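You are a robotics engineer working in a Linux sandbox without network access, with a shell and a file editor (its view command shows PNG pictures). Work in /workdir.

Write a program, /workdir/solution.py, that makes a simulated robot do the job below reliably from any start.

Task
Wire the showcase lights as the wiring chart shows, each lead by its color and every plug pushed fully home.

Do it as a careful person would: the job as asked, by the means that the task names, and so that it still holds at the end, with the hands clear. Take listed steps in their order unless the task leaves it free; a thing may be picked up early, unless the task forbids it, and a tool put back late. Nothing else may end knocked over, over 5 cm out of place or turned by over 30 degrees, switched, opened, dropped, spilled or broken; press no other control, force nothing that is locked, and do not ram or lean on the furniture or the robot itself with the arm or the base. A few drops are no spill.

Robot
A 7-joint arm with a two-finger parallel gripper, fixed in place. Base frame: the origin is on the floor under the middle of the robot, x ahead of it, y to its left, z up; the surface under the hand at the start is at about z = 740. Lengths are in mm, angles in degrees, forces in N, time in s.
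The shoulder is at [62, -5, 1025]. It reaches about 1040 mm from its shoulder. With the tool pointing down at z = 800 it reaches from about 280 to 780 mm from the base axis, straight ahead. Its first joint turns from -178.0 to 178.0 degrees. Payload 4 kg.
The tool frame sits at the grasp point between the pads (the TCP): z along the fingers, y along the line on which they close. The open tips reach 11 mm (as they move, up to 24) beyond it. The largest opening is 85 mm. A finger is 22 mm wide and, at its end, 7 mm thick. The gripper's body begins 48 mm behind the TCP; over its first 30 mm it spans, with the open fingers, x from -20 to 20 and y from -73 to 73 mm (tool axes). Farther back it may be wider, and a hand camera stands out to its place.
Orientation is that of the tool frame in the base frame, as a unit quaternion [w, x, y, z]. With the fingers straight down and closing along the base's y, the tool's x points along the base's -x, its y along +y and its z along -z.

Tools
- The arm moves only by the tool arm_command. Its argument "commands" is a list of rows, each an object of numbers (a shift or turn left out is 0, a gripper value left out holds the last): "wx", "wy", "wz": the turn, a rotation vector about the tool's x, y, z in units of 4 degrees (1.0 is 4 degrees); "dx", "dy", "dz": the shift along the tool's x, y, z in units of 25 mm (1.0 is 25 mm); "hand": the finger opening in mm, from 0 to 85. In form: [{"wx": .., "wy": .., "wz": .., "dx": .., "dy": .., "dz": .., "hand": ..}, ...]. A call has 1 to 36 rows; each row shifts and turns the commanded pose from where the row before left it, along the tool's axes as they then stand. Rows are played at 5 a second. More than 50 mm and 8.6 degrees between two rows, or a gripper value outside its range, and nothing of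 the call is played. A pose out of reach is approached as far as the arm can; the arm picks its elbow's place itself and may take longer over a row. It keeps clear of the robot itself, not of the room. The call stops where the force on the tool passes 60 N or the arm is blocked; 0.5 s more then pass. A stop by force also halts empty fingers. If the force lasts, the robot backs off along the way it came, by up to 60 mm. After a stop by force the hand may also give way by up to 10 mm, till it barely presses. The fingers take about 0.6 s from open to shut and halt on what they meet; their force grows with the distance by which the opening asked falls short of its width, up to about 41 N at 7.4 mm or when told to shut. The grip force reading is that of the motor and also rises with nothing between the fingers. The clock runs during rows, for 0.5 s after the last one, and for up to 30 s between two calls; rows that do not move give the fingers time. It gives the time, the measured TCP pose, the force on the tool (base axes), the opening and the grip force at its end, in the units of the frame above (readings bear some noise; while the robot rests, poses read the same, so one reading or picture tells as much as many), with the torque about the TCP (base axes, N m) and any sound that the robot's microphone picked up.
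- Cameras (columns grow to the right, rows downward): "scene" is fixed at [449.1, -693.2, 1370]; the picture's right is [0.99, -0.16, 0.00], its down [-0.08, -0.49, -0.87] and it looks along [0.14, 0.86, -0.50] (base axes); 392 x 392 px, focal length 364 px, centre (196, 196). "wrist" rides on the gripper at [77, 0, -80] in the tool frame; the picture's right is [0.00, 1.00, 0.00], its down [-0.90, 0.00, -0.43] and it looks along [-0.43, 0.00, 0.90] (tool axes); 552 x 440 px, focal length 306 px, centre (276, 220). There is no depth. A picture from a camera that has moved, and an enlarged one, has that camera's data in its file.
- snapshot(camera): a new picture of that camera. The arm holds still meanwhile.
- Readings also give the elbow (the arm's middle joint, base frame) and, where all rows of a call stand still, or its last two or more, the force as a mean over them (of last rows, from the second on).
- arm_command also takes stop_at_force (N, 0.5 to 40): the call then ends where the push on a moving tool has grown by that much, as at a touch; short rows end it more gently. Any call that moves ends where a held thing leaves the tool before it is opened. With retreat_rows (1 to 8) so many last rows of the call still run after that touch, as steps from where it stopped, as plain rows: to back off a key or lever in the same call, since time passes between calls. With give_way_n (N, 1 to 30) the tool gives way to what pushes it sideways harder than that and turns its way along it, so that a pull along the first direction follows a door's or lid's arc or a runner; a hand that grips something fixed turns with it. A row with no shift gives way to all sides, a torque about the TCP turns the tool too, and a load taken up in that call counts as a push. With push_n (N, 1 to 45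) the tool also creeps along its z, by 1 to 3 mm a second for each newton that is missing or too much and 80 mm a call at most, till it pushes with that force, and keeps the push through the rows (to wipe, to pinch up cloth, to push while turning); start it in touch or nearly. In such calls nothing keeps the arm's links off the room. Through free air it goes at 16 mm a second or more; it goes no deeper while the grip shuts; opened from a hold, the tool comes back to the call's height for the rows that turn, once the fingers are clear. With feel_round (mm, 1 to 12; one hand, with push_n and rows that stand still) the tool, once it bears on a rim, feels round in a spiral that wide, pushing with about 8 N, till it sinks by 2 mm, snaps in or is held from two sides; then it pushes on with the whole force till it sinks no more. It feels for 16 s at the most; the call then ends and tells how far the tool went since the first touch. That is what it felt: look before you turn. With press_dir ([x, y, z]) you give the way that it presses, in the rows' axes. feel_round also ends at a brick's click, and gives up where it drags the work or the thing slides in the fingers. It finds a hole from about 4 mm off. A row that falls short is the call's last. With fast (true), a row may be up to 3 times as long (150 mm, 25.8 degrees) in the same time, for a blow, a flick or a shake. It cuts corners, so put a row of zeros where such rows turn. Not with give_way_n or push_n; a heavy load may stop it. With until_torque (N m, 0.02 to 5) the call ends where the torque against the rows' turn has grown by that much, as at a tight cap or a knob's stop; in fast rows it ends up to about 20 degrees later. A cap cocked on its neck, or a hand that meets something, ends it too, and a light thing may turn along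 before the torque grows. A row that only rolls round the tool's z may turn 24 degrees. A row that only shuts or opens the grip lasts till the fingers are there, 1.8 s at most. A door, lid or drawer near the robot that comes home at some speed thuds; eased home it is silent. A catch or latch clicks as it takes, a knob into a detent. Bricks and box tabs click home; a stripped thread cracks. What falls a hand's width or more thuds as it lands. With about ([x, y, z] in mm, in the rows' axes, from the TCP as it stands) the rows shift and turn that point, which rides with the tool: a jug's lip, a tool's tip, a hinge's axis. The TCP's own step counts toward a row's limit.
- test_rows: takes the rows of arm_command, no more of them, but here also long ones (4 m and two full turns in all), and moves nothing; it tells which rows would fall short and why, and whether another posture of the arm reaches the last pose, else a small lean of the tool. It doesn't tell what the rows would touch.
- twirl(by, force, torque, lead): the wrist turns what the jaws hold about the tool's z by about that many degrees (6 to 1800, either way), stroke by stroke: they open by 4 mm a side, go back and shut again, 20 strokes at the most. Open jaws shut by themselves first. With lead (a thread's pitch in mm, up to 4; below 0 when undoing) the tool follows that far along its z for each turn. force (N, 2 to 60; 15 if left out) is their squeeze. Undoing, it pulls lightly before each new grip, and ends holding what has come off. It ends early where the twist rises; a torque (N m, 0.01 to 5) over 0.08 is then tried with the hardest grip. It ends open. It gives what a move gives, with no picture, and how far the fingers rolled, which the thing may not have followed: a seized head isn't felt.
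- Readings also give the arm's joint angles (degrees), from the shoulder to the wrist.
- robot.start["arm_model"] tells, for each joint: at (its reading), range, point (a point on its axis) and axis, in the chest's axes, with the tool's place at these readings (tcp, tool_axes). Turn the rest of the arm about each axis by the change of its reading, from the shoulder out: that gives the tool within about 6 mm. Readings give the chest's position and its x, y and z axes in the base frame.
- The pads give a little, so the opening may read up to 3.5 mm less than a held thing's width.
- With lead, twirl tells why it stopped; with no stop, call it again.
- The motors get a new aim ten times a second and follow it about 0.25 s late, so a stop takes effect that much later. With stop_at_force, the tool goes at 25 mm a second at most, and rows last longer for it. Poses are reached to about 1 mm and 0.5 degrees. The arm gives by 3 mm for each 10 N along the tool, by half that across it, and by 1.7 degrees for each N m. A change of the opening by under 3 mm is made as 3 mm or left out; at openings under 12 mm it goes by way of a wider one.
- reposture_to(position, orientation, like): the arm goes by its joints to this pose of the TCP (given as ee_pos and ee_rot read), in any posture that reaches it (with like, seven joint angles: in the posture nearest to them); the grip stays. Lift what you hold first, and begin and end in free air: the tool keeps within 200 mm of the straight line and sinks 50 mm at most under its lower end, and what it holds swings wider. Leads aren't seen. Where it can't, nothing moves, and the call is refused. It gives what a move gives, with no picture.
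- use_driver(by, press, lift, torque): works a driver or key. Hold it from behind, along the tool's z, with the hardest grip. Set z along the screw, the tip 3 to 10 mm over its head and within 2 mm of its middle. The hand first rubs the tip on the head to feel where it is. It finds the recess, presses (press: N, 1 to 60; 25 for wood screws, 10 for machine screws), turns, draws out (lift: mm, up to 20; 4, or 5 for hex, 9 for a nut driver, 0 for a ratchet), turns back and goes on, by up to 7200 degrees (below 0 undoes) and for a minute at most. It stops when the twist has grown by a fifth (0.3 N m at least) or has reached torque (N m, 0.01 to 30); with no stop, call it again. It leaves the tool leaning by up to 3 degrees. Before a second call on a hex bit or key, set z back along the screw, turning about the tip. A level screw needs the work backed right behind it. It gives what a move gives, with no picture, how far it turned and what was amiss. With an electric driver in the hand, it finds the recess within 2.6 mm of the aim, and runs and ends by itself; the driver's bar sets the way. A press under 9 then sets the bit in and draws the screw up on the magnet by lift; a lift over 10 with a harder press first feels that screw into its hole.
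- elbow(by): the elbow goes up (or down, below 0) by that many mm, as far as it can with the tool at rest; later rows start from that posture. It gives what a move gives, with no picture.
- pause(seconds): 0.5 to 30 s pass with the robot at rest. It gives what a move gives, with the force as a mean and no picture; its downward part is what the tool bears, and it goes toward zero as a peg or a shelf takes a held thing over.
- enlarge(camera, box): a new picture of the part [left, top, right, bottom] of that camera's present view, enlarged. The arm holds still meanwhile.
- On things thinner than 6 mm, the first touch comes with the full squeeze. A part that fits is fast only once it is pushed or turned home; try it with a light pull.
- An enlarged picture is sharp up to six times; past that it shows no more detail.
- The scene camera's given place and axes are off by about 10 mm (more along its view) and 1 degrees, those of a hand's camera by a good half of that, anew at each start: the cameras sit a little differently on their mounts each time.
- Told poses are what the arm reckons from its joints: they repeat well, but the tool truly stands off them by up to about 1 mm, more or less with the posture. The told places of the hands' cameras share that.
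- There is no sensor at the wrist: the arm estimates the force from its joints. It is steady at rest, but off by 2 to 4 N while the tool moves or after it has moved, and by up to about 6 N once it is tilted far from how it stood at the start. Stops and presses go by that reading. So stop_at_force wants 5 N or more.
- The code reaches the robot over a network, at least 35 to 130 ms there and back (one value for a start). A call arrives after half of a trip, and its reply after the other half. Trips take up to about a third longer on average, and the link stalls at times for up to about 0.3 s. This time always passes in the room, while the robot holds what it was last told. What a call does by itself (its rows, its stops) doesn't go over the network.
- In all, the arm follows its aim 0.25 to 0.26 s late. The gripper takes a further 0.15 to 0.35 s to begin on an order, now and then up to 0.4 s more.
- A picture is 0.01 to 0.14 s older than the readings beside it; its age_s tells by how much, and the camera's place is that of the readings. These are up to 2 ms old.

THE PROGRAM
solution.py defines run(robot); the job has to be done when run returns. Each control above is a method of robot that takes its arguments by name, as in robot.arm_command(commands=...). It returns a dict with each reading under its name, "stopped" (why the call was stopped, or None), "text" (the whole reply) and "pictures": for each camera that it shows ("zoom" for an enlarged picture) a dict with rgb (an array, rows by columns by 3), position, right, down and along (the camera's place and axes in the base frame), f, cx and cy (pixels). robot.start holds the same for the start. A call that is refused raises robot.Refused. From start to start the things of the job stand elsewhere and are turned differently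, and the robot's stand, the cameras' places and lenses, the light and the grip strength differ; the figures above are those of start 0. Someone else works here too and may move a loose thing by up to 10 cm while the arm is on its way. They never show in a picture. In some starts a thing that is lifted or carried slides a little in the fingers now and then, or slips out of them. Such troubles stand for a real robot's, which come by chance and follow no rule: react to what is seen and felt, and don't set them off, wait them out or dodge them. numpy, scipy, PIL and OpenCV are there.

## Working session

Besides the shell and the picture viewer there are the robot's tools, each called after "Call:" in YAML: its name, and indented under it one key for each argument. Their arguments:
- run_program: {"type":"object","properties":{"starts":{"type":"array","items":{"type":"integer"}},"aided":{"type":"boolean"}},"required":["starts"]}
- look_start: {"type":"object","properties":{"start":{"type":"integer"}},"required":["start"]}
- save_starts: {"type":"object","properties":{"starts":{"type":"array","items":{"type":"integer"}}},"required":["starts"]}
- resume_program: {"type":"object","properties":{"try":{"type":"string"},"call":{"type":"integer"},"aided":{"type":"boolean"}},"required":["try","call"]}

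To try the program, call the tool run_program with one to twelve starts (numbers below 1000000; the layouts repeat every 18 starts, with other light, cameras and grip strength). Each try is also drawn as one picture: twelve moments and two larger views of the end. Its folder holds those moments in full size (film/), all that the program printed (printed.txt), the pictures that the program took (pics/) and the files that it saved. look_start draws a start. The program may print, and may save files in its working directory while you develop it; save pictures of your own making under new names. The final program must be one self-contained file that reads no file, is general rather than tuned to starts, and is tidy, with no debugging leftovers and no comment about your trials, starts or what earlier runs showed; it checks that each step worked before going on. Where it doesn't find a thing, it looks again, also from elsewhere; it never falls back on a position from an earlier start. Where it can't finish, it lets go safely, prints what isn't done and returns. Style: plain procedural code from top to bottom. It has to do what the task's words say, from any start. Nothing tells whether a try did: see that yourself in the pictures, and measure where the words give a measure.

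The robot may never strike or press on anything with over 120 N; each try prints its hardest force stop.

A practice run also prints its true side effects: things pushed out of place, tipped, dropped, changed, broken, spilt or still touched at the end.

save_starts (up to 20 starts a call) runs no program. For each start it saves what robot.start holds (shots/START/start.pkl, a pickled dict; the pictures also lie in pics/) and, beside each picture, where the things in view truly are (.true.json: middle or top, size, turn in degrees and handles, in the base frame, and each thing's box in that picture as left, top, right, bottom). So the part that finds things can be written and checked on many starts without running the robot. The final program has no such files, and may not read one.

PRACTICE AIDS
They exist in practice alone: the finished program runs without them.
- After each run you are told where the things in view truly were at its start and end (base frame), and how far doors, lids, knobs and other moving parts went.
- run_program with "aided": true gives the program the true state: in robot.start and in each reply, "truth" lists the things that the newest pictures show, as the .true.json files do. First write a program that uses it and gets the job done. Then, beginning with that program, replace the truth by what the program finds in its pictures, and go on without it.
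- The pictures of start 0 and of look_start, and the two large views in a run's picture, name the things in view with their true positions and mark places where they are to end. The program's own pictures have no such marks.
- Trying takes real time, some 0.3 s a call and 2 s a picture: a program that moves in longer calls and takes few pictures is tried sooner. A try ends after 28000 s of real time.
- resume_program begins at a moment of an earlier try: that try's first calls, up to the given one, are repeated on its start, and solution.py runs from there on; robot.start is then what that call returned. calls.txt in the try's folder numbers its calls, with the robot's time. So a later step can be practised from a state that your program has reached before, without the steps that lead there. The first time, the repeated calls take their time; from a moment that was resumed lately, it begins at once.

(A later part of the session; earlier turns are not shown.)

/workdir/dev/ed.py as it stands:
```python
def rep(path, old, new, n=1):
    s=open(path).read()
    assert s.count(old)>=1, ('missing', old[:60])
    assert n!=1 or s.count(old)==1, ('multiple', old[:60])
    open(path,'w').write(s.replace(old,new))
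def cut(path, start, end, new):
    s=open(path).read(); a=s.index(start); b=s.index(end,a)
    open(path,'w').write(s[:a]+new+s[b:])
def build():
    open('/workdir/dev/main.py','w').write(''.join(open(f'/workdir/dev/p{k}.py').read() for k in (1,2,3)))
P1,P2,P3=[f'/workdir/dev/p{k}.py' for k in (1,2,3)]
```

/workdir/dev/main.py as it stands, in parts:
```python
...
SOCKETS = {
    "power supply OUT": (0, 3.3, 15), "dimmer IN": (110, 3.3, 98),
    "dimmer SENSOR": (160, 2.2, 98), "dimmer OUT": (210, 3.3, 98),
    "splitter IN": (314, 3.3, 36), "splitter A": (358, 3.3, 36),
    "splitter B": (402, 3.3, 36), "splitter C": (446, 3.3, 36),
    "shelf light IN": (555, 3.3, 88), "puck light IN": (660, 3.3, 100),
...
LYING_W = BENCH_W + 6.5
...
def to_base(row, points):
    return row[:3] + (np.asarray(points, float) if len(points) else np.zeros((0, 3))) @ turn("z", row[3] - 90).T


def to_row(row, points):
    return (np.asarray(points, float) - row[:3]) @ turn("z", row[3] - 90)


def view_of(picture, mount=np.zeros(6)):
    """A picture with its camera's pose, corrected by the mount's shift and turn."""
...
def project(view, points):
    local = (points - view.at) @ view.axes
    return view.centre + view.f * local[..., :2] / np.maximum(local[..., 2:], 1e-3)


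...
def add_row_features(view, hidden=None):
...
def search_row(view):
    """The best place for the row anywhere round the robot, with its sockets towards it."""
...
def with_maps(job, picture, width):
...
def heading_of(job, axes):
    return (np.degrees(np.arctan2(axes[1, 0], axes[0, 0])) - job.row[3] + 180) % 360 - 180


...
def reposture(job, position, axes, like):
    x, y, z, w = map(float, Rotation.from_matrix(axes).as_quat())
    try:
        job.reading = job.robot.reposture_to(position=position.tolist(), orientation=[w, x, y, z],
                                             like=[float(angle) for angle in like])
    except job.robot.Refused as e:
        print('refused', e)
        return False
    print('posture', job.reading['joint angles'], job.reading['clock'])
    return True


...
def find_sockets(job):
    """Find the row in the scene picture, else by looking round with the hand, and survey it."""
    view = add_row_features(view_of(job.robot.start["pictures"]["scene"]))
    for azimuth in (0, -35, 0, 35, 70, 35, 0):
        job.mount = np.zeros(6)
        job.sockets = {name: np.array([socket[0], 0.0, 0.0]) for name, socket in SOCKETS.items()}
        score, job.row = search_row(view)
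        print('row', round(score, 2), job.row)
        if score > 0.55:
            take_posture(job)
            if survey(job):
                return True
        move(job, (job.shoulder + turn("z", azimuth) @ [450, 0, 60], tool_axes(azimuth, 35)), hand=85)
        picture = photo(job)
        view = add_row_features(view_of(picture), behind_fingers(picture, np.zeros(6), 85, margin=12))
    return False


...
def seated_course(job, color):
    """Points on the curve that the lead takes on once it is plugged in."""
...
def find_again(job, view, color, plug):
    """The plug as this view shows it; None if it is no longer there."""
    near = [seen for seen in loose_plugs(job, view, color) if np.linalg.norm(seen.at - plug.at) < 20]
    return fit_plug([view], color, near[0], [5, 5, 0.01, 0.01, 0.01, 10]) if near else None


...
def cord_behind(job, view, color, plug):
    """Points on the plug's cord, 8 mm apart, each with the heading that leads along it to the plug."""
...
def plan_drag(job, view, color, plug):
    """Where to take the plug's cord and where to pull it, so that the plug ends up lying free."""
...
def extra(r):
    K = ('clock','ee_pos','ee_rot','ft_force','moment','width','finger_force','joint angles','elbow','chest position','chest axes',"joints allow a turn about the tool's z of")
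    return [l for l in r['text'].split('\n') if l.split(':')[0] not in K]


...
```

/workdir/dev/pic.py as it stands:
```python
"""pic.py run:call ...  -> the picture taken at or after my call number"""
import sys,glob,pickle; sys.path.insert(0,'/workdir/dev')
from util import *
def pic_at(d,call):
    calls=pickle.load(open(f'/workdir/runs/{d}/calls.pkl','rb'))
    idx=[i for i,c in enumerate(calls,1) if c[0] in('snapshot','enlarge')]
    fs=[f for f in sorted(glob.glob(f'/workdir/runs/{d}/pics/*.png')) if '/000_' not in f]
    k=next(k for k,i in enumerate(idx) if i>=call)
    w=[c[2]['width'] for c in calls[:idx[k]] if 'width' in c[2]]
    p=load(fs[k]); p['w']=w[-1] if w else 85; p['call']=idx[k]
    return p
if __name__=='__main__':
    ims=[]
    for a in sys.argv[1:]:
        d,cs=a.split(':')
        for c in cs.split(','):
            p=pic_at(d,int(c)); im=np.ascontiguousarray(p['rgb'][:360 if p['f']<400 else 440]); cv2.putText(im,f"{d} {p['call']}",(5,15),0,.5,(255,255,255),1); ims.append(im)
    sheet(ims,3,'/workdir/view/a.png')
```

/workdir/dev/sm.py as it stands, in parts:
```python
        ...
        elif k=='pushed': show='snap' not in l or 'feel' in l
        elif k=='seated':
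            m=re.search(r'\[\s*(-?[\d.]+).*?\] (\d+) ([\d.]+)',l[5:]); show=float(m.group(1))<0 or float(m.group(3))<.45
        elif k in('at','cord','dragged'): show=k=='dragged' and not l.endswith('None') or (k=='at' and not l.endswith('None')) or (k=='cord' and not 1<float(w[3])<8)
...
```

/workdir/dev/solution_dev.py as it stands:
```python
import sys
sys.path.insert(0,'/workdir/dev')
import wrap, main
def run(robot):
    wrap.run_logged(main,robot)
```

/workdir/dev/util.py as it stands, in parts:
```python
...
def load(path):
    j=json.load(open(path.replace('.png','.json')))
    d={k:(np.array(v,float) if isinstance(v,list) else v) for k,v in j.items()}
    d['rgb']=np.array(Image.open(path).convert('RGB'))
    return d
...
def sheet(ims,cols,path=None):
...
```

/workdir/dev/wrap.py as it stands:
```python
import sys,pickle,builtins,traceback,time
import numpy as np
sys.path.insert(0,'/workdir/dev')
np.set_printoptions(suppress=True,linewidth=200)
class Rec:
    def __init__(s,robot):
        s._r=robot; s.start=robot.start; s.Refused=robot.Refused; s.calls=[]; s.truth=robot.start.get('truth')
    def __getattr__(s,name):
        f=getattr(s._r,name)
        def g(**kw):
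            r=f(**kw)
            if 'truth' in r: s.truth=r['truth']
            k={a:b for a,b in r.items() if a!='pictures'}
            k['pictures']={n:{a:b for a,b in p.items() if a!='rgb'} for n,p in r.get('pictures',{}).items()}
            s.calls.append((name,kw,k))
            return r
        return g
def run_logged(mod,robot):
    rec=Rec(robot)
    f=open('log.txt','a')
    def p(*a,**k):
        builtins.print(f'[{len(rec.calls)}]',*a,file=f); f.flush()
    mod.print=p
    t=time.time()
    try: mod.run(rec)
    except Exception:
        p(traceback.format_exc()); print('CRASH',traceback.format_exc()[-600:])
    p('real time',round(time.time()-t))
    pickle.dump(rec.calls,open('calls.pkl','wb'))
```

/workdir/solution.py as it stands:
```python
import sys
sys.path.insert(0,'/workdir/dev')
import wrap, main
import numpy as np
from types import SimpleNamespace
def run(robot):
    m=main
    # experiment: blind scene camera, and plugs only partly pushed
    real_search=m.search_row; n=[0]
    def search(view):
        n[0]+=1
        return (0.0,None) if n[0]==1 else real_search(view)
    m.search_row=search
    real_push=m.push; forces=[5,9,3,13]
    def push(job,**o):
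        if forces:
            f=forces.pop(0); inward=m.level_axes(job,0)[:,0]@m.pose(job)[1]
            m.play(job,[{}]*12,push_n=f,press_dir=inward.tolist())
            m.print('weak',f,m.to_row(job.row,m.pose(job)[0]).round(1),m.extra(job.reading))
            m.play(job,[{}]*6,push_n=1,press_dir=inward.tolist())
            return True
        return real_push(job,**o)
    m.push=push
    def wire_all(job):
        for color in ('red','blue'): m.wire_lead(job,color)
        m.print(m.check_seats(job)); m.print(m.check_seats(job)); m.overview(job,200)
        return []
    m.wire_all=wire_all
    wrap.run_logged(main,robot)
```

```bash
cd /workdir && cp dev/solution_dev.py solution.py && python - <<'E'
import sys,pickle; sys.path.insert(0,'dev')
from main import *
from util import *
ims=[]
for n in (107,17,110):
    s=pickle.load(open(f'shots/{n}/start.pkl','rb'))
    v=add_row_features(view_of(s['pictures']['scene'])); sc,row=search_row(v); print(n,sc,row)
    im=cv2.resize(v.rgb,None,fx=1.6,fy=1.6,interpolation=cv2.INTER_CUBIC)
    for q in project(v,to_base(row,[[s_[0],0,0] for s_ in SOCKETS.values()])): cv2.circle(im,tuple((q*1.6).astype(int)),2,(255,0,255),-1)
    ims.append(im)
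sheet(ims,3,'view/a.png')
E
```

```text
107 0.5636220295764185 [452.58797233 382.79041688 772.3         47.        ]
17 0.8480289606416532 [449.66142457 386.47535707 772.3         46.        ]
110 0.7053500924681324 [432.74935009 472.34732983 772.3         45.        ]
```

View /workdir/view/a.png

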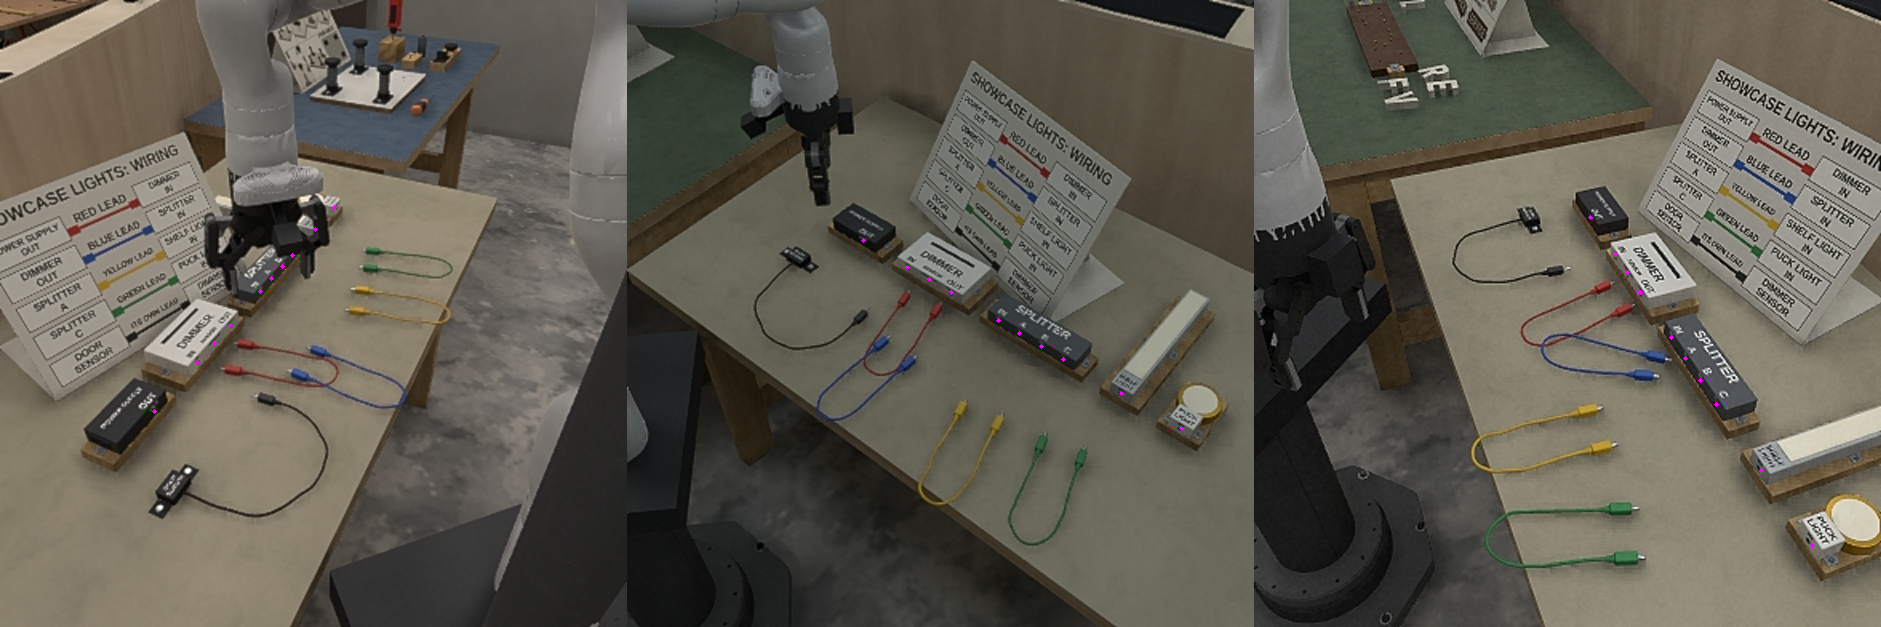

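```bash
cd /workdir && python - <<'E'
import sys,pickle,glob; sys.path.insert(0,'dev')
from main import *
from ed import *
for d in sorted(glob.glob('shots/*'),key=lambda d:int(d.split('/')[1])):
    s=pickle.load(open(d+'/start.pkl','rb'))
    v=add_row_features(view_of(s['pictures']['scene'])); sc,row=search_row(v)
    print(d[6:],to_row(row,s['ee_pos']).round(),np.round(s['ee_rot'],1),np.round(s['chest position'][2]),round(s['joint angles'][5]),end=' | ')
rep(P2,"score > 0.55:","score > 0.5:"); build()
E
```

```text
0 [ 374. -329.  261.] [-0.  0.  1.  0.] 1025.0 76 | 1 [ -93. -156.  313.] [ 0. -0.  1.  0.] 1025.0 83 | 2 [ 287. -240.  331.] [0. 0. 1. 0.] 1025.0 90 | 3 [149. -61. 294.] [-0.  0.  1. -0.] 1025.0 85 | 4 [ 374. -243.  283.] [0. 0. 1. 0.] 1025.0 100 | 5 [ 373. -222.  224.] [ 0. -0.  1.  0.] 1025.0 68 | 6 [ 179. -216.  323.] [0. 0. 1. 0.] 1025.0 85 | 7 [ 163. -218.  240.] [0. 0. 1. 0.] 1025.0 71 | 8 [ 123. -184.  289.] [0. 0. 1. 0.] 1025.0 78 | 9 [ 137. -140.  317.] [0. 0. 1. 0.] 1025.0 84 | 10 [ -42. -170.  298.] [0. 0. 1. 0.] 1025.0 81 | 11 [169. -42. 265.] [0. 0. 1. 0.] 1025.0 80 | 12 [  63. -177.  331.] [0. 0. 1. 0.] 1025.0 86 | 13 [ -37. -193.  264.] [0. 0. 1. 0.] 1025.0 75 | 14 [ 120. -179.  242.] [0. 0. 1. 0.] 1025.0 70 | 15 [-56. -78. 330.] [0. 0. 1. 0.] 1025.0 96 | 16 [  22. -179.  251.] [-0.  0.  1. -0.] 1025.0 72 | 17 [ 116. -163.  308.] [0. 0. 1. 0.] 1025.0 82 | 100 [  75. -191.  296.] [ 0.  0.  1. -0.] 1025.0 80 | 101 [ 351. -264.  270.] [0. 0. 1. 0.] 1025.0 79 | 102 [ 141. -231.  249.] [0. 0. 1. 0.] 1025.0 71 | 103 [ 422. -430.  329.] [0. 0. 1. 0.] 1025.0 85 | 104 [ 172. -161.  277.] [ 0.  0.  1. -0.] 1025.0 77 | 105 [ 241. -122.  330.] [ 0. -0.  1.  0.] 1025.0 87 | 106 [ -85. -186.  262.] [0. 0. 1. 0.] 1025.0 75 | 107 [  93. -158.  230.] [ 0.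 -0.  1.  0.] 1025.0 69 | 108 [ 81. -65. 240.] [0. 0. 1. 0.] 1025.0 76 | 109 [ 154. -123.  279.] [0. 0. 1. 0.] 1025.0 79 | 110 [ 445. -446.  292.] [0. 0. 1. 0.] 1025.0 79 | 111 [ 378. -235.  328.] [0. 0. 1. 0.] 1025.0 89 | 112 [ 441. -498.  330.] [0. 0. 1. 0.] 1025.0 86 | 113 [144.  -4. 222.] [0. 0. 1. 0.] 1025.0 75 | 114 [ 119. -187.  312.] [0. 0. 1. 0.] 1025.0 83 | 115 [ 104. -212.  271.] [0. 0. 1. 0.] 1025.0 76 | 116 [ -11. -125.  263.] [0. 0. 1. 0.] 1025.0 74 | 117 [  88. -114.  293.] [0. 0. 1. 0.] 1025.0 81 | 118 [ 327. -345.  311.] [0. 0. 1. 0.] 1025.0 99 | 119 [  3. -85. 223.] [-0.  0.  1.  0.] 1025.0 68 | 
```

Call:
run_program:
  starts: [207,210,215,208,212,214,198,199,200,201,202,203]
  aided: false

```text
start 207: the program ran to its end; ended at 431 s after 210 calls; force stops 0; side effects: none; picture: runs/016_start207/film.png
truly, at the start (base frame, mm): red lead middle [286.0, 393.0, 744.0]; red plug middle [216.0, 471.0, 746.0], turned 24.0 degrees; red plug middle [274.0, 497.0, 746.0], turned 24.0 degrees; blue lead middle [301.0, 257.0, 743.0]; blue plug middle [237.0, 340.0, 746.0], turned 20.0 degrees; blue plug middle [297.0, 362.0, 746.0], turned 20.0 degrees; yellow lead middle [400.0, 374.0, 744.0]; yellow plug middle [422.0, 476.0, 746.0], turned -30.0 degrees; yellow plug middle [477.0, 444.0, 746.0], turned -30.0 degrees; green lead middle [589.0, 346.0, 744.0]; green plug middle [624.0, 444.0, 746.0], turned -38.0 degrees; green plug middle [675.0, 405.0, 746.0], turned -38.0 degrees; sensor lead middle [51.0, 362.0, 743.0]; black plug middle [125.0, 479.0, 746.0], turned -5.0 degrees
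truly, at the end (base frame, mm): red lead middle [118.0, 431.0, 757.0]; red plug middle [60.0, 528.0, 771.0], turned 0.0 degrees; red plug middle [170.0, 528.0, 771.0], turned 0.0 degrees; blue lead middle [322.0, 431.0, 757.0]; blue plug middle [270.0, 528.0, 771.0], turned 0.0 degrees; blue plug middle [374.0, 528.0, 771.0], turned 0.0 degrees; yellow lead middle [517.0, 442.0, 757.0]; yellow plug middle [418.0, 528.0, 771.0], turned 0.0 degrees; yellow plug middle [615.0, 527.0, 771.0], turned 0.0 degrees; green lead middle [614.0, 446.0, 757.0]; green plug middle [506.0, 528.0, 771.0], turned 0.0 degrees; green plug middle [720.0, 527.0, 771.0], turned 0.0 degrees; sensor lead middle [104.0, 404.0, 750.0]; black plug middle [220.0, 530.0, 771.0], turned 0.0 degrees; wiring chart middle [298.0, 756.0, 873.0], turned 3.0 degrees

start 210: the program ran to its end; ended at 462 s after 223 calls; force stops 0; side effects: none; picture: runs/016_start210/film.png
truly, at the start (base frame, mm): red lead middle [525.0, 185.0, 744.0]; red plug middle [544.0, 287.0, 746.0], turned -28.0 degrees; red plug middle [600.0, 257.0, 746.0], turned -28.0 degrees; blue lead middle [396.0, 137.0, 744.0]; blue plug middle [471.0, 209.0, 746.0], turned -64.0 degrees; blue plug middle [501.0, 149.0, 747.0], turned -65.0 degrees; yellow lead middle [541.0, -14.0, 744.0]; yellow plug middle [627.0, 44.0, 746.0], turned -74.0 degrees; yellow plug middle [645.0, -17.0, 746.0], turned -74.0 degrees; green lead middle [743.0, -78.0, 744.0]; green plug middle [756.0, 25.0, 746.0], turned -25.0 degrees; green plug middle [814.0, -3.0, 746.0], turned -25.0 degrees; sensor lead middle [317.0, 301.0, 743.0]; black plug middle [448.0, 286.0, 746.0], turned -42.0 degrees
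truly, at the end (base frame, mm): red lead middle [424.0, 327.0, 757.0]; red plug middle [451.0, 437.0, 771.0], turned -45.0 degrees; red plug middle [529.0, 359.0, 771.0], turned -45.0 degrees; blue lead middle [568.0, 183.0, 756.0]; blue plug middle [599.0, 288.0, 771.0], turned -45.0 degrees; blue plug middle [673.0, 215.0, 771.0], turned -45.0 degrees; yellow lead middle [716.0, 51.0, 756.0]; yellow plug middle [704.0, 183.0, 771.0], turned -44.0 degrees; yellow plug middle [843.0, 44.0, 771.0], turned -45.0 degrees; green lead middle [782.0, -7.0, 757.0]; green plug middle [766.0, 121.0, 771.0], turned -45.0 degrees; green plug middle [917.0, -30.0, 771.0], turned -45.0 degrees; sensor lead middle [394.0, 319.0, 750.0]; black plug middle [566.0, 325.0, 771.0], turned -45.0 degrees

start 215: the program ran to its end; ended at 456 s after 236 calls; force stops 0; side effects: none; picture: runs/016_start215/film.png
truly, at the start (base frame, mm): red lead middle [500.0, 145.0, 744.0]; red plug middle [527.0, 246.0, 746.0], turned -33.0 degrees; red plug middle [581.0, 211.0, 746.0], turned -33.0 degrees; blue lead middle [428.0, 57.0, 744.0]; blue plug middle [480.0, 147.0, 746.0], turned -48.0 degrees; blue plug middle [523.0, 100.0, 746.0], turned -48.0 degrees; yellow lead middle [575.0, -104.0, 744.0]; yellow plug middle [600.0, -3.0, 746.0], turned -32.0 degrees; yellow plug middle [654.0, -37.0, 746.0], turned -32.0 degrees; green lead middle [697.0, -182.0, 744.0]; green plug middle [716.0, -81.0, 746.0], turned -29.0 degrees; green plug middle [773.0, -112.0, 746.0], turned -29.0 degrees; sensor lead middle [319.0, 229.0, 743.0]; black plug middle [450.0, 214.0, 746.0], turned -41.0 degrees
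truly, at the end (base frame, mm): red lead middle [423.0, 257.0, 757.0]; red plug middle [451.0, 366.0, 771.0], turned -45.0 degrees; red plug middle [529.0, 288.0, 771.0], turned -45.0 degrees; blue lead middle [568.0, 112.0, 756.0]; blue plug middle [599.0, 217.0, 771.0], turned -45.0 degrees; blue plug middle [673.0, 144.0, 770.0], turned -45.0 degrees; yellow lead middle [713.0, -18.0, 756.0]; yellow plug middle [704.0, 113.0, 771.0], turned -45.0 degrees; yellow plug middle [843.0, -26.0, 771.0], turned -45.0 degrees; green lead middle [785.0, -83.0, 756.0]; green plug middle [766.0, 51.0, 771.0], turned -45.0 degrees; green plug middle [918.0, -101.0, 771.0], turned -45.0 degrees; sensor lead middle [394.0, 248.0, 750.0]; black plug middle [566.0, 254.0, 771.0], turned -45.0 degrees; wiring chart middle [744.0, 382.0, 873.0], turned -61.0 degrees

start 208: the program ran to its end; ended at 397 s after 197 calls; force stops 0; side effects: none; picture: runs/016_start208/film.png
truly, at the start (base frame, mm): red lead middle [503.0, 181.0, 744.0]; red plug middle [508.0, 285.0, 746.0], turned -20.0 degrees; red plug middle [568.0, 262.0, 746.0], turned -20.0 degrees; blue lead middle [526.0, 84.0, 744.0]; blue plug middle [568.0, 180.0, 746.0], turned -41.0 degrees; blue plug middle [615.0, 137.0, 746.0], turned -42.0 degrees; yellow lead middle [659.0, 58.0, 744.0]; yellow plug middle [697.0, 155.0, 746.0], turned -39.0 degrees; yellow plug middle [747.0, 114.0, 746.0], turned -39.0 degrees; green lead middle [624.0, -107.0, 743.0]; green plug middle [709.0, -47.0, 746.0], turned -73.0 degrees; green plug middle [728.0, -108.0, 746.0], turned -72.0 degrees; sensor lead middle [330.0, 309.0, 743.0]; black plug middle [468.0, 314.0, 746.0], turned -42.0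 degrees
truly, at the end (base frame, mm): red lead middle [424.0, 328.0, 758.0]; red plug middle [451.0, 437.0, 771.0], turned -45.0 degrees; red plug middle [529.0, 359.0, 771.0], turned -45.0 degrees; blue lead middle [568.0, 183.0, 757.0]; blue plug middle [599.0, 288.0, 771.0], turned -45.0 degrees; blue plug middle [673.0, 215.0, 771.0], turned -45.0 degrees; yellow lead middle [714.0, 53.0, 756.0]; yellow plug middle [704.0, 184.0, 771.0], turned -45.0 degrees; yellow plug middle [843.0, 44.0, 771.0], turned -45.0 degrees; green lead middle [784.0, -13.0, 761.0]; green plug middle [766.0, 121.0, 771.0], turned -45.0 degrees; green plug middle [918.0, -30.0, 771.0], turned -45.0 degrees; sensor lead middle [394.0, 319.0, 750.0]; black plug middle [566.0, 325.0, 771.0], turned -45.0 degrees; wiring chart middle [769.0, 443.0, 873.0], turned -56.0 degrees

start 212: the program ran to its end; ended at 405 s after 209 calls; force stops 0; side effects: none; picture: runs/016_start212/film.png
truly, at the start (base frame, mm): red lead middle [408.0, 247.0, 744.0]; red plug middle [485.0, 318.0, 746.0], turned -65.0 degrees; red plug middle [512.0, 260.0, 746.0], turned -65.0 degrees; blue lead middle [468.0, 89.0, 744.0]; blue plug middle [549.0, 154.0, 746.0], turned -69.0 degrees; blue plug middle [572.0, 95.0, 746.0], turned -69.0 degrees; yellow lead middle [557.0, -47.0, 744.0]; yellow plug middle [607.0, 45.0, 746.0], turned -46.0 degrees; yellow plug middle [651.0, -1.0, 746.0], turned -46.0 degrees; green lead middle [664.0, -12.0, 744.0]; green plug middle [749.0, 48.0, 746.0], turned -73.0 degrees; green plug middle [768.0, -14.0, 746.0], turned -73.0 degrees; sensor lead middle [288.0, 296.0, 743.0]; black plug middle [410.0, 343.0, 746.0], turned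 -44.0 degrees
truly, at the end (base frame, mm): red lead middle [389.0, 292.0, 757.0]; red plug middle [416.0, 401.0, 771.0], turned -45.0 degrees; red plug middle [493.0, 324.0, 771.0], turned -45.0 degrees; blue lead middle [532.0, 148.0, 757.0]; blue plug middle [564.0, 253.0, 771.0], turned -45.0 degrees; blue plug middle [638.0, 179.0, 771.0], turned -45.0 degrees; yellow lead middle [680.0, 16.0, 756.0]; yellow plug middle [669.0, 148.0, 771.0], turned -44.0 degrees; yellow plug middle [808.0, 9.0, 771.0], turned -45.0 degrees; green lead middle [747.0, -42.0, 757.0]; green plug middle [731.0, 86.0, 771.0], turned -45.0 degrees; green plug middle [882.0, -65.0, 771.0], turned -45.0 degrees; sensor lead middle [359.0, 283.0, 749.0]; black plug middle [530.0, 290.0, 771.0], turned -45.0 degrees; wiring chart middle [742.0, 376.0, 873.0], turned -40.0 degrees

start 214: the program ran to its end; ended at 409 s after 201 calls; force stops 0; side effects: none; picture: runs/016_start214/film.png
truly, at the start (base frame, mm): red lead middle [487.0, 195.0, 744.0]; red plug middle [545.0, 282.0, 746.0], turned -52.0 degrees; red plug middle [585.0, 231.0, 746.0], turned -52.0 degrees; blue lead middle [667.0, 53.0, 744.0]; blue plug middle [694.0, 154.0, 746.0], turned -33.0 degrees; blue plug middle [748.0, 120.0, 746.0], turned -33.0 degrees; yellow lead middle [497.0, -32.0, 741.0]; yellow plug middle [551.0, 57.0, 746.0], turned -49.0 degrees; yellow plug middle [593.0, 8.0, 746.0], turned -49.0 degrees; green lead middle [675.0, -205.0, 741.0]; green plug middle [679.0, -102.0, 746.0], turned -20.0 degrees; green plug middle [739.0, -124.0, 746.0], turned -20.0 degrees; sensor lead middle [359.0, 296.0, 743.0]; black plug middle [485.0, 340.0, 746.0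], turned -49.0 degrees
truly, at the end (base frame, mm): red lead middle [460.0, 292.0, 758.0]; red plug middle [486.0, 401.0, 771.0], turned -45.0 degrees; red plug middle [564.0, 324.0, 771.0], turned -45.0 degrees; blue lead middle [603.0, 148.0, 757.0]; blue plug middle [635.0, 253.0, 771.0], turned -45.0 degrees; blue plug middle [708.0, 179.0, 771.0], turned -45.0 degrees; yellow lead middle [752.0, 15.0, 756.0]; yellow plug middle [740.0, 148.0, 771.0], turned -44.0 degrees; yellow plug middle [879.0, 9.0, 771.0], turned -45.0 degrees; green lead middle [819.0, -48.0, 761.0]; green plug middle [802.0, 86.0, 771.0], turned -45.0 degrees; green plug middle [953.0, -66.0, 771.0], turned -45.0 degrees; sensor lead middle [430.0, 283.0, 750.0]; black plug middle [601.0, 290.0, 771.0], turned -45.0 degrees

start 198: the program ran to its end; ended at 344 s after 184 calls; force stops 0; side effects: none; picture: runs/016_start198/film.png
truly, at the start (base frame, mm): red lead middle [440.0, 119.0, 744.0]; red plug middle [492.0, 209.0, 746.0], turned -48.0 degrees; red plug middle [535.0, 162.0, 746.0], turned -48.0 degrees; blue lead middle [527.0, 86.0, 744.0]; blue plug middle [593.0, 166.0, 746.0], turned -57.0 degrees; blue plug middle [627.0, 112.0, 746.0], turned -57.0 degrees; yellow lead middle [576.0, -85.0, 744.0]; yellow plug middle [658.0, -21.0, 746.0], turned -70.0 degrees; yellow plug middle [680.0, -82.0, 746.0], turned -70.0 degrees; green lead middle [691.0, -80.0, 744.0]; green plug middle [713.0, 22.0, 746.0], turned -30.0 degrees; green plug middle [769.0, -11.0, 746.0], turned -30.0 degrees; sensor lead middle [331.0, 250.0, 743.0]; black plug middle [465.0, 277.0, 746.0], turned -39.0 degrees
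truly, at the end (base frame, mm): red lead middle [423.0, 257.0, 758.0]; red plug middle [451.0, 366.0, 771.0], turned -45.0 degrees; red plug middle [529.0, 288.0, 771.0], turned -45.0 degrees; blue lead middle [568.0, 113.0, 757.0]; blue plug middle [599.0, 218.0, 771.0], turned -45.0 degrees; blue plug middle [673.0, 144.0, 771.0], turned -45.0 degrees; yellow lead middle [716.0, -20.0, 756.0]; yellow plug middle [704.0, 113.0, 771.0], turned -44.0 degrees; yellow plug middle [843.0, -26.0, 771.0], turned -45.0 degrees; green lead middle [782.0, -77.0, 757.0]; green plug middle [766.0, 51.0, 771.0], turned -45.0 degrees; green plug middle [918.0, -101.0, 771.0], turned -45.0 degrees; sensor lead middle [394.0, 249.0, 750.0]; black plug middle [566.0, 255.0, 771.0], turned -45.0 degrees; wiring chart middle [804.0, 325.0, 873.0], turned -55.0 degrees

start 199: the program ran to its end; ended at 387 s after 197 calls; force stops 0; side effects: none; picture: runs/016_start199/film.png
truly, at the start (base frame, mm): red lead middle [415.0, 179.0, 744.0]; red plug middle [491.0, 251.0, 746.0], turned -65.0 degrees; red plug middle [519.0, 193.0, 746.0], turned -65.0 degrees; blue lead middle [527.0, 68.0, 744.0]; blue plug middle [558.0, 168.0, 746.0], turned -35.0 degrees; blue plug middle [610.0, 132.0, 746.0], turned -35.0 degrees; yellow lead middle [519.0, -90.0, 743.0]; yellow plug middle [544.0, 11.0, 746.0], turned -32.0 degrees; yellow plug middle [598.0, -23.0, 746.0], turned -32.0 degrees; green lead middle [718.0, -179.0, 744.0]; green plug middle [720.0, -75.0, 746.0], turned -19.0 degrees; green plug middle [780.0, -96.0, 746.0], turned -19.0 degrees; sensor lead middle [276.0, 276.0, 743.0]; black plug middle [402.0, 281.0, 746.0], turned -45.0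 degrees
truly, at the end (base frame, mm): red lead middle [389.0, 292.0, 758.0]; red plug middle [416.0, 401.0, 771.0], turned -45.0 degrees; red plug middle [493.0, 324.0, 771.0], turned -45.0 degrees; blue lead middle [532.0, 148.0, 757.0]; blue plug middle [564.0, 253.0, 771.0], turned -45.0 degrees; blue plug middle [638.0, 179.0, 771.0], turned -45.0 degrees; yellow lead middle [678.0, 18.0, 756.0]; yellow plug middle [669.0, 148.0, 771.0], turned -45.0 degrees; yellow plug middle [808.0, 9.0, 771.0], turned -45.0 degrees; green lead middle [749.0, -48.0, 761.0]; green plug middle [731.0, 86.0, 771.0], turned -45.0 degrees; green plug middle [882.0, -65.0, 771.0], turned -45.0 degrees; sensor lead middle [360.0, 283.0, 750.0]; black plug middle [530.0, 290.0, 771.0], turned -45.0 degrees; wiring chart middle [697.0, 443.0, 873.0], turned -29.0 degrees

start 200: the program ran to its end; ended at 385 s after 196 calls; force stops 0; side effects: none; picture: runs/016_start200/film.png
truly, at the start (base frame, mm): red lead middle [472.0, 250.0, 744.0]; red plug middle [502.0, 352.0, 746.0], turned -33.0 degrees; red plug middle [553.0, 314.0, 746.0], turned -32.0 degrees; blue lead middle [535.0, 202.0, 745.0]; blue plug middle [635.0, 238.0, 746.0], turned -84.0 degrees; blue plug middle [630.0, 196.0, 746.0], turned -71.0 degrees; yellow lead middle [525.0, 14.0, 744.0]; yellow plug middle [581.0, 102.0, 746.0], turned -50.0 degrees; yellow plug middle [622.0, 53.0, 746.0], turned -50.0 degrees; green lead middle [604.0, -94.0, 743.0]; green plug middle [678.0, -21.0, 746.0], turned -63.0 degrees; green plug middle [707.0, -78.0, 746.0], turned -63.0 degrees; sensor lead middle [281.0, 351.0, 743.0]; black plug middle [414.0, 359.0, 746.0], turned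 -50.0 degrees
truly, at the end (base frame, mm): red lead middle [389.0, 363.0, 758.0]; red plug middle [416.0, 472.0, 771.0], turned -45.0 degrees; red plug middle [493.0, 394.0, 771.0], turned -45.0 degrees; blue lead middle [532.0, 219.0, 757.0]; blue plug middle [564.0, 324.0, 771.0], turned -45.0 degrees; blue plug middle [638.0, 250.0, 771.0], turned -45.0 degrees; yellow lead middle [678.0, 89.0, 757.0]; yellow plug middle [669.0, 219.0, 771.0], turned -45.0 degrees; yellow plug middle [808.0, 80.0, 771.0], turned -45.0 degrees; green lead middle [749.0, 23.0, 761.0]; green plug middle [731.0, 157.0, 771.0], turned -45.0 degrees; green plug middle [882.0, 5.0, 771.0], turned -45.0 degrees; sensor lead middle [360.0, 354.0, 750.0]; black plug middle [530.0, 361.0, 771.0], turned -45.0 degrees

start 201: the program ran to its end; ended at 375 s after 184 calls; force stops 0; side effects: none; picture: runs/016_start201/film.png
truly, at the start (base frame, mm): red lead middle [290.0, 202.0, 744.0]; red plug middle [341.0, 293.0, 746.0], turned -48.0 degrees; red plug middle [385.0, 245.0, 746.0], turned -48.0 degrees; blue lead middle [410.0, 191.0, 744.0]; blue plug middle [438.0, 291.0, 746.0], turned -33.0 degrees; blue plug middle [491.0, 256.0, 746.0], turned -33.0 degrees; yellow lead middle [463.0, 99.0, 744.0]; yellow plug middle [559.0, 141.0, 746.0], turned -84.0 degrees; yellow plug middle [566.0, 78.0, 746.0], turned -84.0 degrees; green lead middle [514.0, -74.0, 743.0]; green plug middle [602.0, -19.0, 746.0], turned -76.0 degrees; green plug middle [618.0, -81.0, 746.0], turned -76.0 degrees; sensor lead middle [207.0, 349.0, 743.0]; black plug middle [336.0, 357.0, 746.0], turned -46.0 degrees; wiring chart middle [609.0, 536.0, 873.0],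 turned -39.0 degrees
truly, at the end (base frame, mm): red lead middle [318.0, 363.0, 757.0]; red plug middle [345.0, 472.0, 770.0], turned -45.0 degrees; red plug middle [423.0, 394.0, 771.0], turned -45.0 degrees; blue lead middle [461.0, 219.0, 757.0]; blue plug middle [493.0, 324.0, 771.0], turned -45.0 degrees; blue plug middle [567.0, 250.0, 771.0], turned -45.0 degrees; yellow lead middle [607.0, 89.0, 757.0]; yellow plug middle [598.0, 219.0, 771.0], turned -45.0 degrees; yellow plug middle [737.0, 80.0, 771.0], turned -45.0 degrees; green lead middle [678.0, 22.0, 760.0]; green plug middle [660.0, 157.0, 770.0], turned -45.0 degrees; green plug middle [812.0, 5.0, 771.0], turned -45.0 degrees; sensor lead middle [289.0, 353.0, 750.0]; black plug middle [460.0, 361.0, 771.0], turned -45.0 degrees; wiring chart middle [609.0, 536.0, 873.0], turned -39.0 degrees

start 202: the program ran to its end; ended at 500 s after 275 calls; force stops 0; side effects: none; picture: runs/016_start202/film.png
truly, at the start (base frame, mm): red lead middle [427.0, 204.0, 744.0]; red plug middle [491.0, 286.0, 746.0], turned -56.0 degrees; red plug middle [527.0, 233.0, 746.0], turned -56.0 degrees; blue lead middle [454.0, 69.0, 744.0]; blue plug middle [517.0, 152.0, 746.0], turned -55.0 degrees; blue plug middle [553.0, 100.0, 747.0], turned -55.0 degrees; yellow lead middle [563.0, 87.0, 743.0]; yellow plug middle [613.0, 181.0, 746.0], turned -77.0 degrees; yellow plug middle [627.0, 119.0, 746.0], turned -77.0 degrees; green lead middle [733.0, -176.0, 744.0]; green plug middle [716.0, -74.0, 746.0], turned -8.0 degrees; green plug middle [779.0, -83.0, 746.0], turned -8.0 degrees; sensor lead middle [291.0, 290.0, 743.0]; black plug middle [424.0, 322.0, 746.0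], turned -45.0 degrees
truly, at the end (base frame, mm): red lead middle [388.0, 292.0, 758.0]; red plug middle [416.0, 401.0, 771.0], turned -45.0 degrees; red plug middle [493.0, 324.0, 771.0], turned -45.0 degrees; blue lead middle [533.0, 148.0, 757.0]; blue plug middle [564.0, 253.0, 771.0], turned -45.0 degrees; blue plug middle [638.0, 179.0, 771.0], turned -45.0 degrees; yellow lead middle [695.0, 16.0, 757.0]; yellow plug middle [669.0, 148.0, 771.0], turned -45.0 degrees; yellow plug middle [808.0, 9.0, 771.0], turned -46.0 degrees; green lead middle [749.0, -48.0, 760.0]; green plug middle [731.0, 86.0, 771.0], turned -45.0 degrees; green plug middle [882.0, -65.0, 771.0], turned -45.0 degrees; sensor lead middle [359.0, 283.0, 750.0]; black plug middle [530.0, 290.0, 771.0], turned -45.0 degrees; wiring chart middle [820.0, 398.0, 873.0], turned -39.0 degrees

start 203: the program ran to its end; ended at 397 s after 197 calls; force stops 0; side effects: none; picture: runs/016_start203/film.png
truly, at the start (base frame, mm): red lead middle [341.0, -113.0, 744.0]; red plug middle [445.0, -127.0, 746.0], turned -115.0 degrees; red plug middle [418.0, -185.0, 746.0], turned -115.0 degrees; blue lead middle [307.0, -284.0, 745.0]; blue plug middle [405.0, -247.0, 746.0], turned -87.0 degrees; blue plug middle [408.0, -312.0, 746.0], turned -87.0 degrees; yellow lead middle [338.0, -347.0, 744.0]; yellow plug middle [439.0, -369.0, 746.0], turned -120.0 degrees; yellow plug middle [408.0, -425.0, 746.0], turned -120.0 degrees; green lead middle [322.0, -552.0, 744.0]; green plug middle [401.0, -484.0, 746.0], turned -67.0 degrees; green plug middle [426.0, -544.0, 746.0], turned -67.0 degrees; sensor lead middle [346.0, 56.0, 743.0]; black plug middle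 [447.0, -3.0, 746.0], turned -82.0 degrees; wiring chart middle [759.0, -206.0, 873.0], turned -110.0 degrees
truly, at the end (base frame, mm): red lead middle [431.0, -19.0, 758.0]; red plug middle [528.0, 40.0, 771.0], turned -90.0 degrees; red plug middle [528.0, -70.0, 771.0], turned -90.0 degrees; blue lead middle [431.0, -221.0, 757.0]; blue plug middle [528.0, -170.0, 771.0], turned -90.0 degrees; blue plug middle [528.0, -274.0, 771.0], turned -90.0 degrees; yellow lead middle [442.0, -417.0, 757.0]; yellow plug middle [528.0, -318.0, 772.0], turned -90.0 degrees; yellow plug middle [528.0, -515.0, 771.0], turned -90.0 degrees; green lead middle [446.0, -514.0, 760.0]; green plug middle [528.0, -406.0, 771.0], turned -90.0 degrees; green plug middle [528.0, -620.0, 771.0], turned -90.0 degrees; sensor lead middle [404.0, -5.0, 750.0]; black plug middle [530.0, -120.0, 771.0], turned -90.0 degrees; wiring chart middle [759.0, -206.0, 873.0], turned -110.0 degrees
```

```bash
cd /workdir; sed -i "s/elif k=='seated':/elif k in('row','real','dev','All'): show=False\n        elif k=='seated':/; s/show=float(m.group(1))<0 or float(m.group(3))<.45/show=float(m.group(1))<-.3 or 'top 117' not in l/; s/or bool(re.search(r\"'tilt', (?!8\[789\]|9\[0123\])\",l))//" dev/sm.py; python dev/sm.py 016 | cut -c1-170
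```

```text
# runs/016_start198
[112] held [-2.6 -0.  20. ] 1.64 28 0.67 False no truth
[182] amiss []
# runs/016_start199
[104] park green for yellow [ 553. -135.] 20 riding False gap 19 cost 43.0 (array([ 577., -147.]), 14)
[125] held [-3.6 -0.  19.9] 1.72 24 0.6 False no truth
[195] amiss []
# runs/016_start200
[59] hover blue [321.  -23.4 -25.8] -39 lean 0 0 share 0.89 covered False crowded False fits False no truth
[61] drag blue 35 [300. -48. -29.] -40 [278. -75. -29.] -1
[124] held [-3.5 -0.  19.5] 1.86 20 0.5 False no truth
[194] amiss []
# runs/016_start201
[46] held [ 1.1  0.  22.6] -2.26 41 0.76 False no truth
[127] held [-2.7  0.  19.5] 1.69 27 0.66 False no truth
[182] amiss []
# runs/016_start202
[55] park yellow for blue [296. -29.] -30 riding False gap 12 cost 31.0 (array([272., -29.]), -24)
[76] hover blue [ 313.1 -129.8  -25.8] 2 lean 0 0 share 0.28 covered True crowded True fits True no truth
[78] no drag plan True
[86] hover blue [ 313.1 -130.   -25.8] 1 lean 0 0 share 0.27 covered True crowded True fits True no truth
[88] no drag plan True
[96] hover blue [ 313.  -130.1  -25.8] 1 lean 0 0 share 0.28 covered True crowded True fits True no truth
[98] no drag plan True
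[106] hover blue [ 313.1 -130.2  -25.8] 1 lean 0 0 share 0.28 covered True crowded True fits True no truth
[108] no drag plan True
[127] park blue for yellow [ 312. -129.] -10 riding True gap 60 cost 107.0 (array([228., -69.]), 11)
[129] hover blue [ 312.9 -130.1  -25.8] 1 lean 0 0 share 0.28 covered True crowded True fits True no truth
[131] no drag plan True
[133] park blue for yellow [ 312. -129.] -10 riding True gap 60 cost 107.0 (array([228., -69.]), 11)
[135] hover blue [ 313.1 -130.1  -25.8] 1 lean 0 0 share 0.3 covered True crowded True fits True no truth
[137] no drag plan True
[139] park blue for yellow [ 312. -129.] -10 riding True gap 60 cost 107.0 (array([228., -69.]), 11)
[141] hover blue [ 313.1 -129.6  -25.8] 1 lean 0 0 share 0.31 covered True crowded True fits True no truth
[143] no drag plan True
[145] park blue for yellow [ 312. -129.] -10 riding True gap 60 cost 107.0 (array([228., -69.]), 11)
[147] hover blue [ 312.9 -129.8  -25.8] 2 lean 0 0 share 0.31 covered True crowded True fits True no truth
[149] no drag plan True
[225] amiss ['dimmer OUT', 'splitter IN']
[273] amiss []
# runs/016_start203
[104] park green for yellow [ 525. -140.] 20 riding False gap 2 cost 62.0 (array([ 549., -164.]), 14)
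[195] amiss []
# runs/016_start207
[23] park blue for red [ 237. -179.] 20 riding True gap 141 cost 89.0 (array([ 285., -107.]), 8)
[117] park green for yellow [565. -97.] -40 riding False gap 17 cost 69.0 (array([505., -85.]), -25)
[208] amiss []
# runs/016_start208
[23] park black for red [ 99. -89.] 0 riding False gap 6 cost 39.0 (array([ 63., -89.]), 9)
[29] held [-2.4  0.  20.6] 1.51 28 0.65 False no truth
[155] held [-2.8 -0.  24.5] 1.66 32 0.68 False no truth
[195] amiss []
# runs/016_start210
[23] park blue for red [ 239. -181.] -20 riding True gap 151 cost 83.0 (array([ 311., -181.]), -38)
[36] park black for red [ 105. -124.] 0 riding False gap 4 cost 53.0 (array([  57., -112.]), 12)
[130] park green for yellow [567. -67.] 20 riding False gap 9 cost 100.0 (array([483., -43.]), 41)
[198] carried -1.39 32 0.55 free [ 1.6 -1.3  2.2] 12.8 no truth
[221] amiss []
# runs/016_start212
[27] hover red [107.  -23.7 -25.8] -20 lean 0 0 share 0.89 covered False crowded False fits False no truth
[29] drag red 29 [ 96. -53. -29.] -20 [ 84. -86. -29.] 1
[116] park green for yellow [544. -57.] -30 riding False gap 5 cost 58.0 (array([508., -69.]), -21)
[137] held [-2.8  0.  20.2] 1.55 27 0.66 False no truth
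[152] held [-3.   0.  22.3] 1.79 29 0.67 False no truth
[207] amiss []
# runs/016_start214
[95] held [-3.3  0.  19.6] 1.61 27 0.68 False no truth
[112] held [-3.3 -0.  23. ] 1.65 33 0.7 False no truth
[127] turning 94
[140] held [-2.8 -0.  19.7] 1.77 29 0.69 False no truth
[199] amiss []
# runs/016_start215
[23] park blue for red [ 239. -151.] 0 riding True gap 139 cost 26.0 (array([ 263., -151.]), -6)
[36] park blue for red [ 175. -148.] 0 riding True gap 77 cost 110.0 (array([259., -88.]), -21)
[49] park black for red [ 107. -124.] 0 riding False gap 6 cost 57.0 (array([  59., -100.]), 12)
[134] held [-2.6  0.  19.4] 1.68 28 0.68 False no truth
[143] park green for yellow [ 503. -141.] 20 riding False gap 1 cost 61.0 (array([479., -93.]), 26)
[164] held [-3.6  0.  20.5] 1.78 23 0.57 False no truth
[179] held [-3.1 -0.  20.4] 1.64 27 0.64 False no truth
[234] amiss []
```

```bash
cd /workdir && python dev/pic.py 016_start202:55,59,68,76,78,127 && sed -n '/\[55\]/,/\[78\]/p' runs/016_start202/log.txt | cut -c1-200
```

```text
[55] park yellow for blue [296. -29.] -30 riding False gap 12 cost 31.0 (array([272., -29.]), -24)
[57] hover yellow [296.  -29.4 -25.8] -32 lean 0 0 share 0.78 covered False crowded False fits True no truth
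[60] grip [0.1, -0.6, 2.2] 13.3 41.1 [40.1, 59.7, 44.1, 77.0, 136.3, -60.3, 24.4] None
[61] held [-1.   0.  19.4] -0.4 32 0.71 False no truth
[74] == blue [([248.0, -118.0], -10, 0.99), ([313.0, -127.0], -10, 0.76)] 158.7
[76] hover blue [ 313.1 -129.8  -25.8] 2 lean 0 0 share 0.28 covered True crowded True fits True no truth
[78] no drag plan True
```

View /workdir/view/a.png

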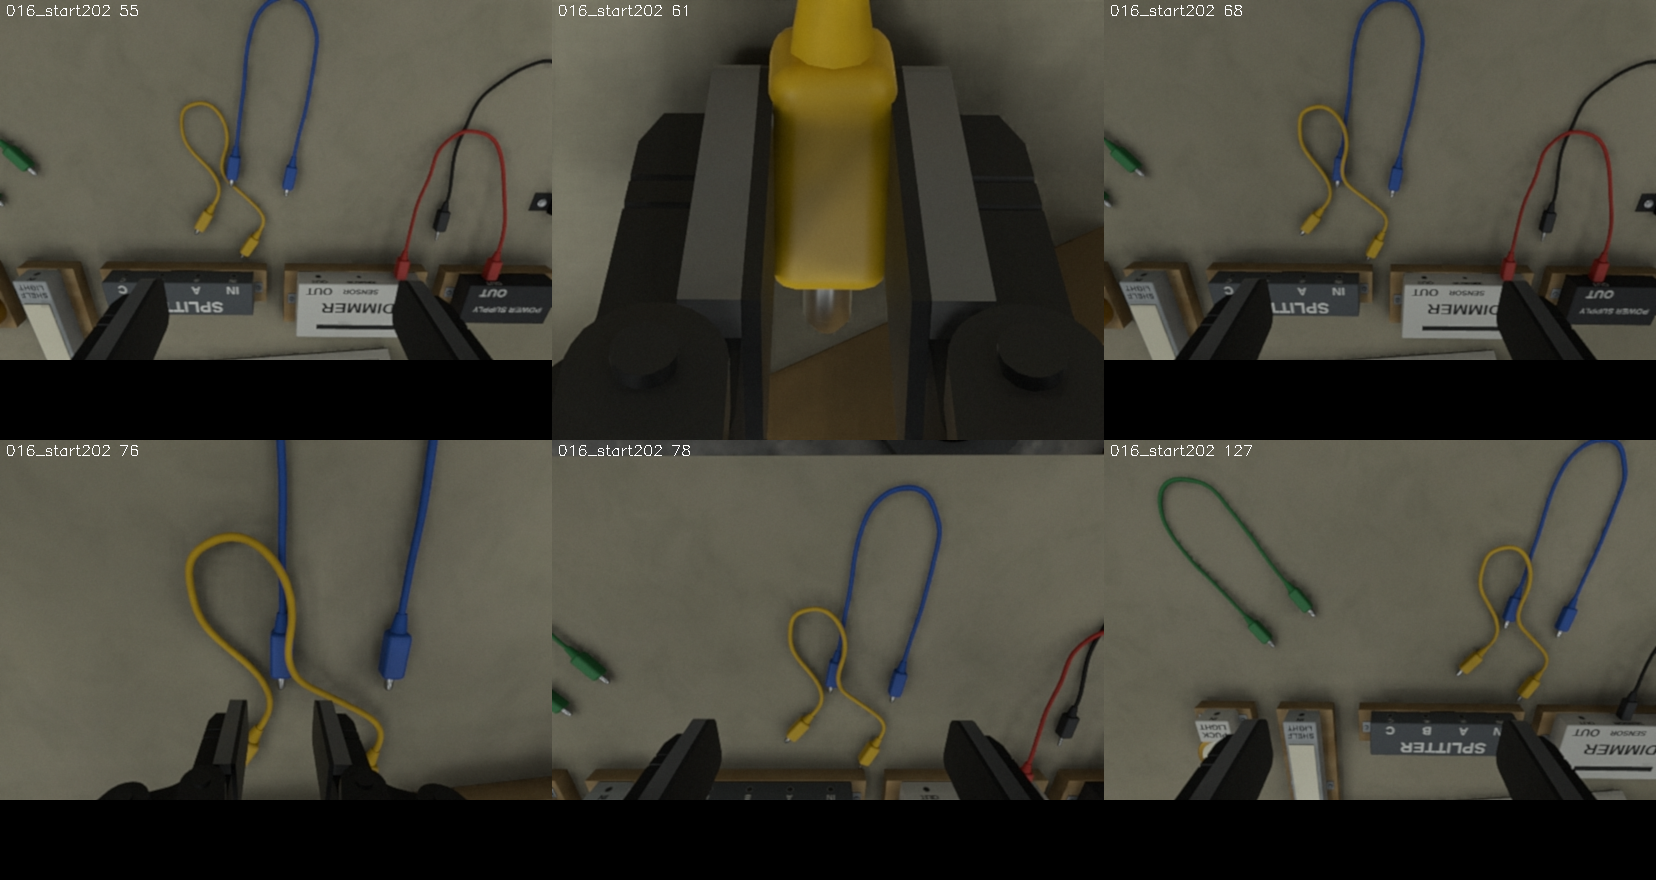

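```bash
cd /workdir && cat > dev/t18.py <<'E'
import sys,pickle,glob,time; sys.path.insert(0,'dev')
from main import *
from util import *
from pic import pic_at
ims=[]
CASES=(('016_start202',78,'blue',[313,-130],[]),('012_start10',85,'black',[96,-90],['power supply OUT','dimmer IN']),('012_start14',159,'green',[543,-58],['splitter A','shelf light IN','splitter C']),
    ('012_start12',83,'black',[65,-109],['power supply OUT','dimmer IN']),('012_start12',149,'blue',[92,-105],['power supply OUT','dimmer IN']),('012_start9',183,'yellow',[382,-89],[]),
    ('013_start12',88,'blue',[88,-122],[]),('013_start12',113,'blue',[23,-167],[]),('013_start12',289,'green',[541,-90],[]))
for d,c,color,uv,plugged in CASES:
    job=SimpleNamespace(**pickle.load(open('runs/'+d+'/job.pkl','rb'))); job.plugged={n:'x' for n in plugged}; job.next_lead=color; job.course=seated_course(job,color); job.dragged=[]; job.swept=[]
    p=pic_at(d,c); v=with_maps(job,p,p['w']); im=np.ascontiguousarray(p['rgb'])
    pl=find_again(job,v,color,SimpleNamespace(at=to_base(job.row,[*uv,LYING_W]))); t=time.time(); plan=plan_drag(job,v,color,pl)
    im[v.maps[color]>.5]=(im[v.maps[color]>.5]*.5+100)
    for a,h in cord_behind(job,v,color,pl): cv2.circle(im,tuple(project(v,a).astype(int)),1,(255,255,255),-1)
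    print(d,color,to_row(job.row,pl.at).round(),round(heading_of(job,pl.axes)),plan and (round(plan[0]),to_row(job.row,plan[1]).round(),round(plan[2]),to_row(job.row,plan[3]).round(),round(plan[4])),round(time.time()-t,2))
    if plan: cv2.arrowedLine(im,tuple(project(v,plan[1]).astype(int)),tuple(project(v,plan[3]).astype(int)),(255,0,255),1)
    ims.append(cv2.resize(im[:320,100:452],None,fx=1.4,fy=1.4))
sheet(ims,3,'view/a.png')
E
python dev/t18.py
```

```text
016_start202 blue [ 314. -130.  -26.] -1 None 0.0
012_start10 black [ 96. -83. -26.] -2 (154, array([  78., -193.,  -29.]), -25, array([ 143., -287.,  -29.]), 28) 0.2
012_start14 green [542. -60. -26.] -18 (86, array([ 507., -149.,  -29.]), -27, array([ 513., -264.,  -29.]), 17) 0.25
012_start12 black [  65. -109.  -26.] 7 (109, array([  17., -255.,  -29.]), -70, array([ -91., -294.,  -29.]), -26) 0.12
012_start12 blue [  93. -112.  -26.] 13 (62, array([ 110., -181.,  -29.]), 15, array([ 135., -273.,  -29.]), 1) 0.25
012_start9 yellow [383. -90. -26.] 25 (34, array([ 395., -120.,  -29.]), 16, array([ 410., -173.,  -29.]), -5) 0.26
013_start12 blue [  86. -124.  -26.] -6 (346, array([  62., -249.,  -29.]), 2, array([ -48., -282.,  -29.]), -35) 0.07
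013_start12 blue [  23. -167.  -26.] -12 (116, array([  26., -270.,  -29.]), 20, array([ 120., -286.,  -29.]), 42) 0.05
013_start12 green [541. -91. -26.] -31 (84, array([ 488., -161.,  -29.]), -40, array([ 440., -266.,  -29.]), 9) 0.21
```

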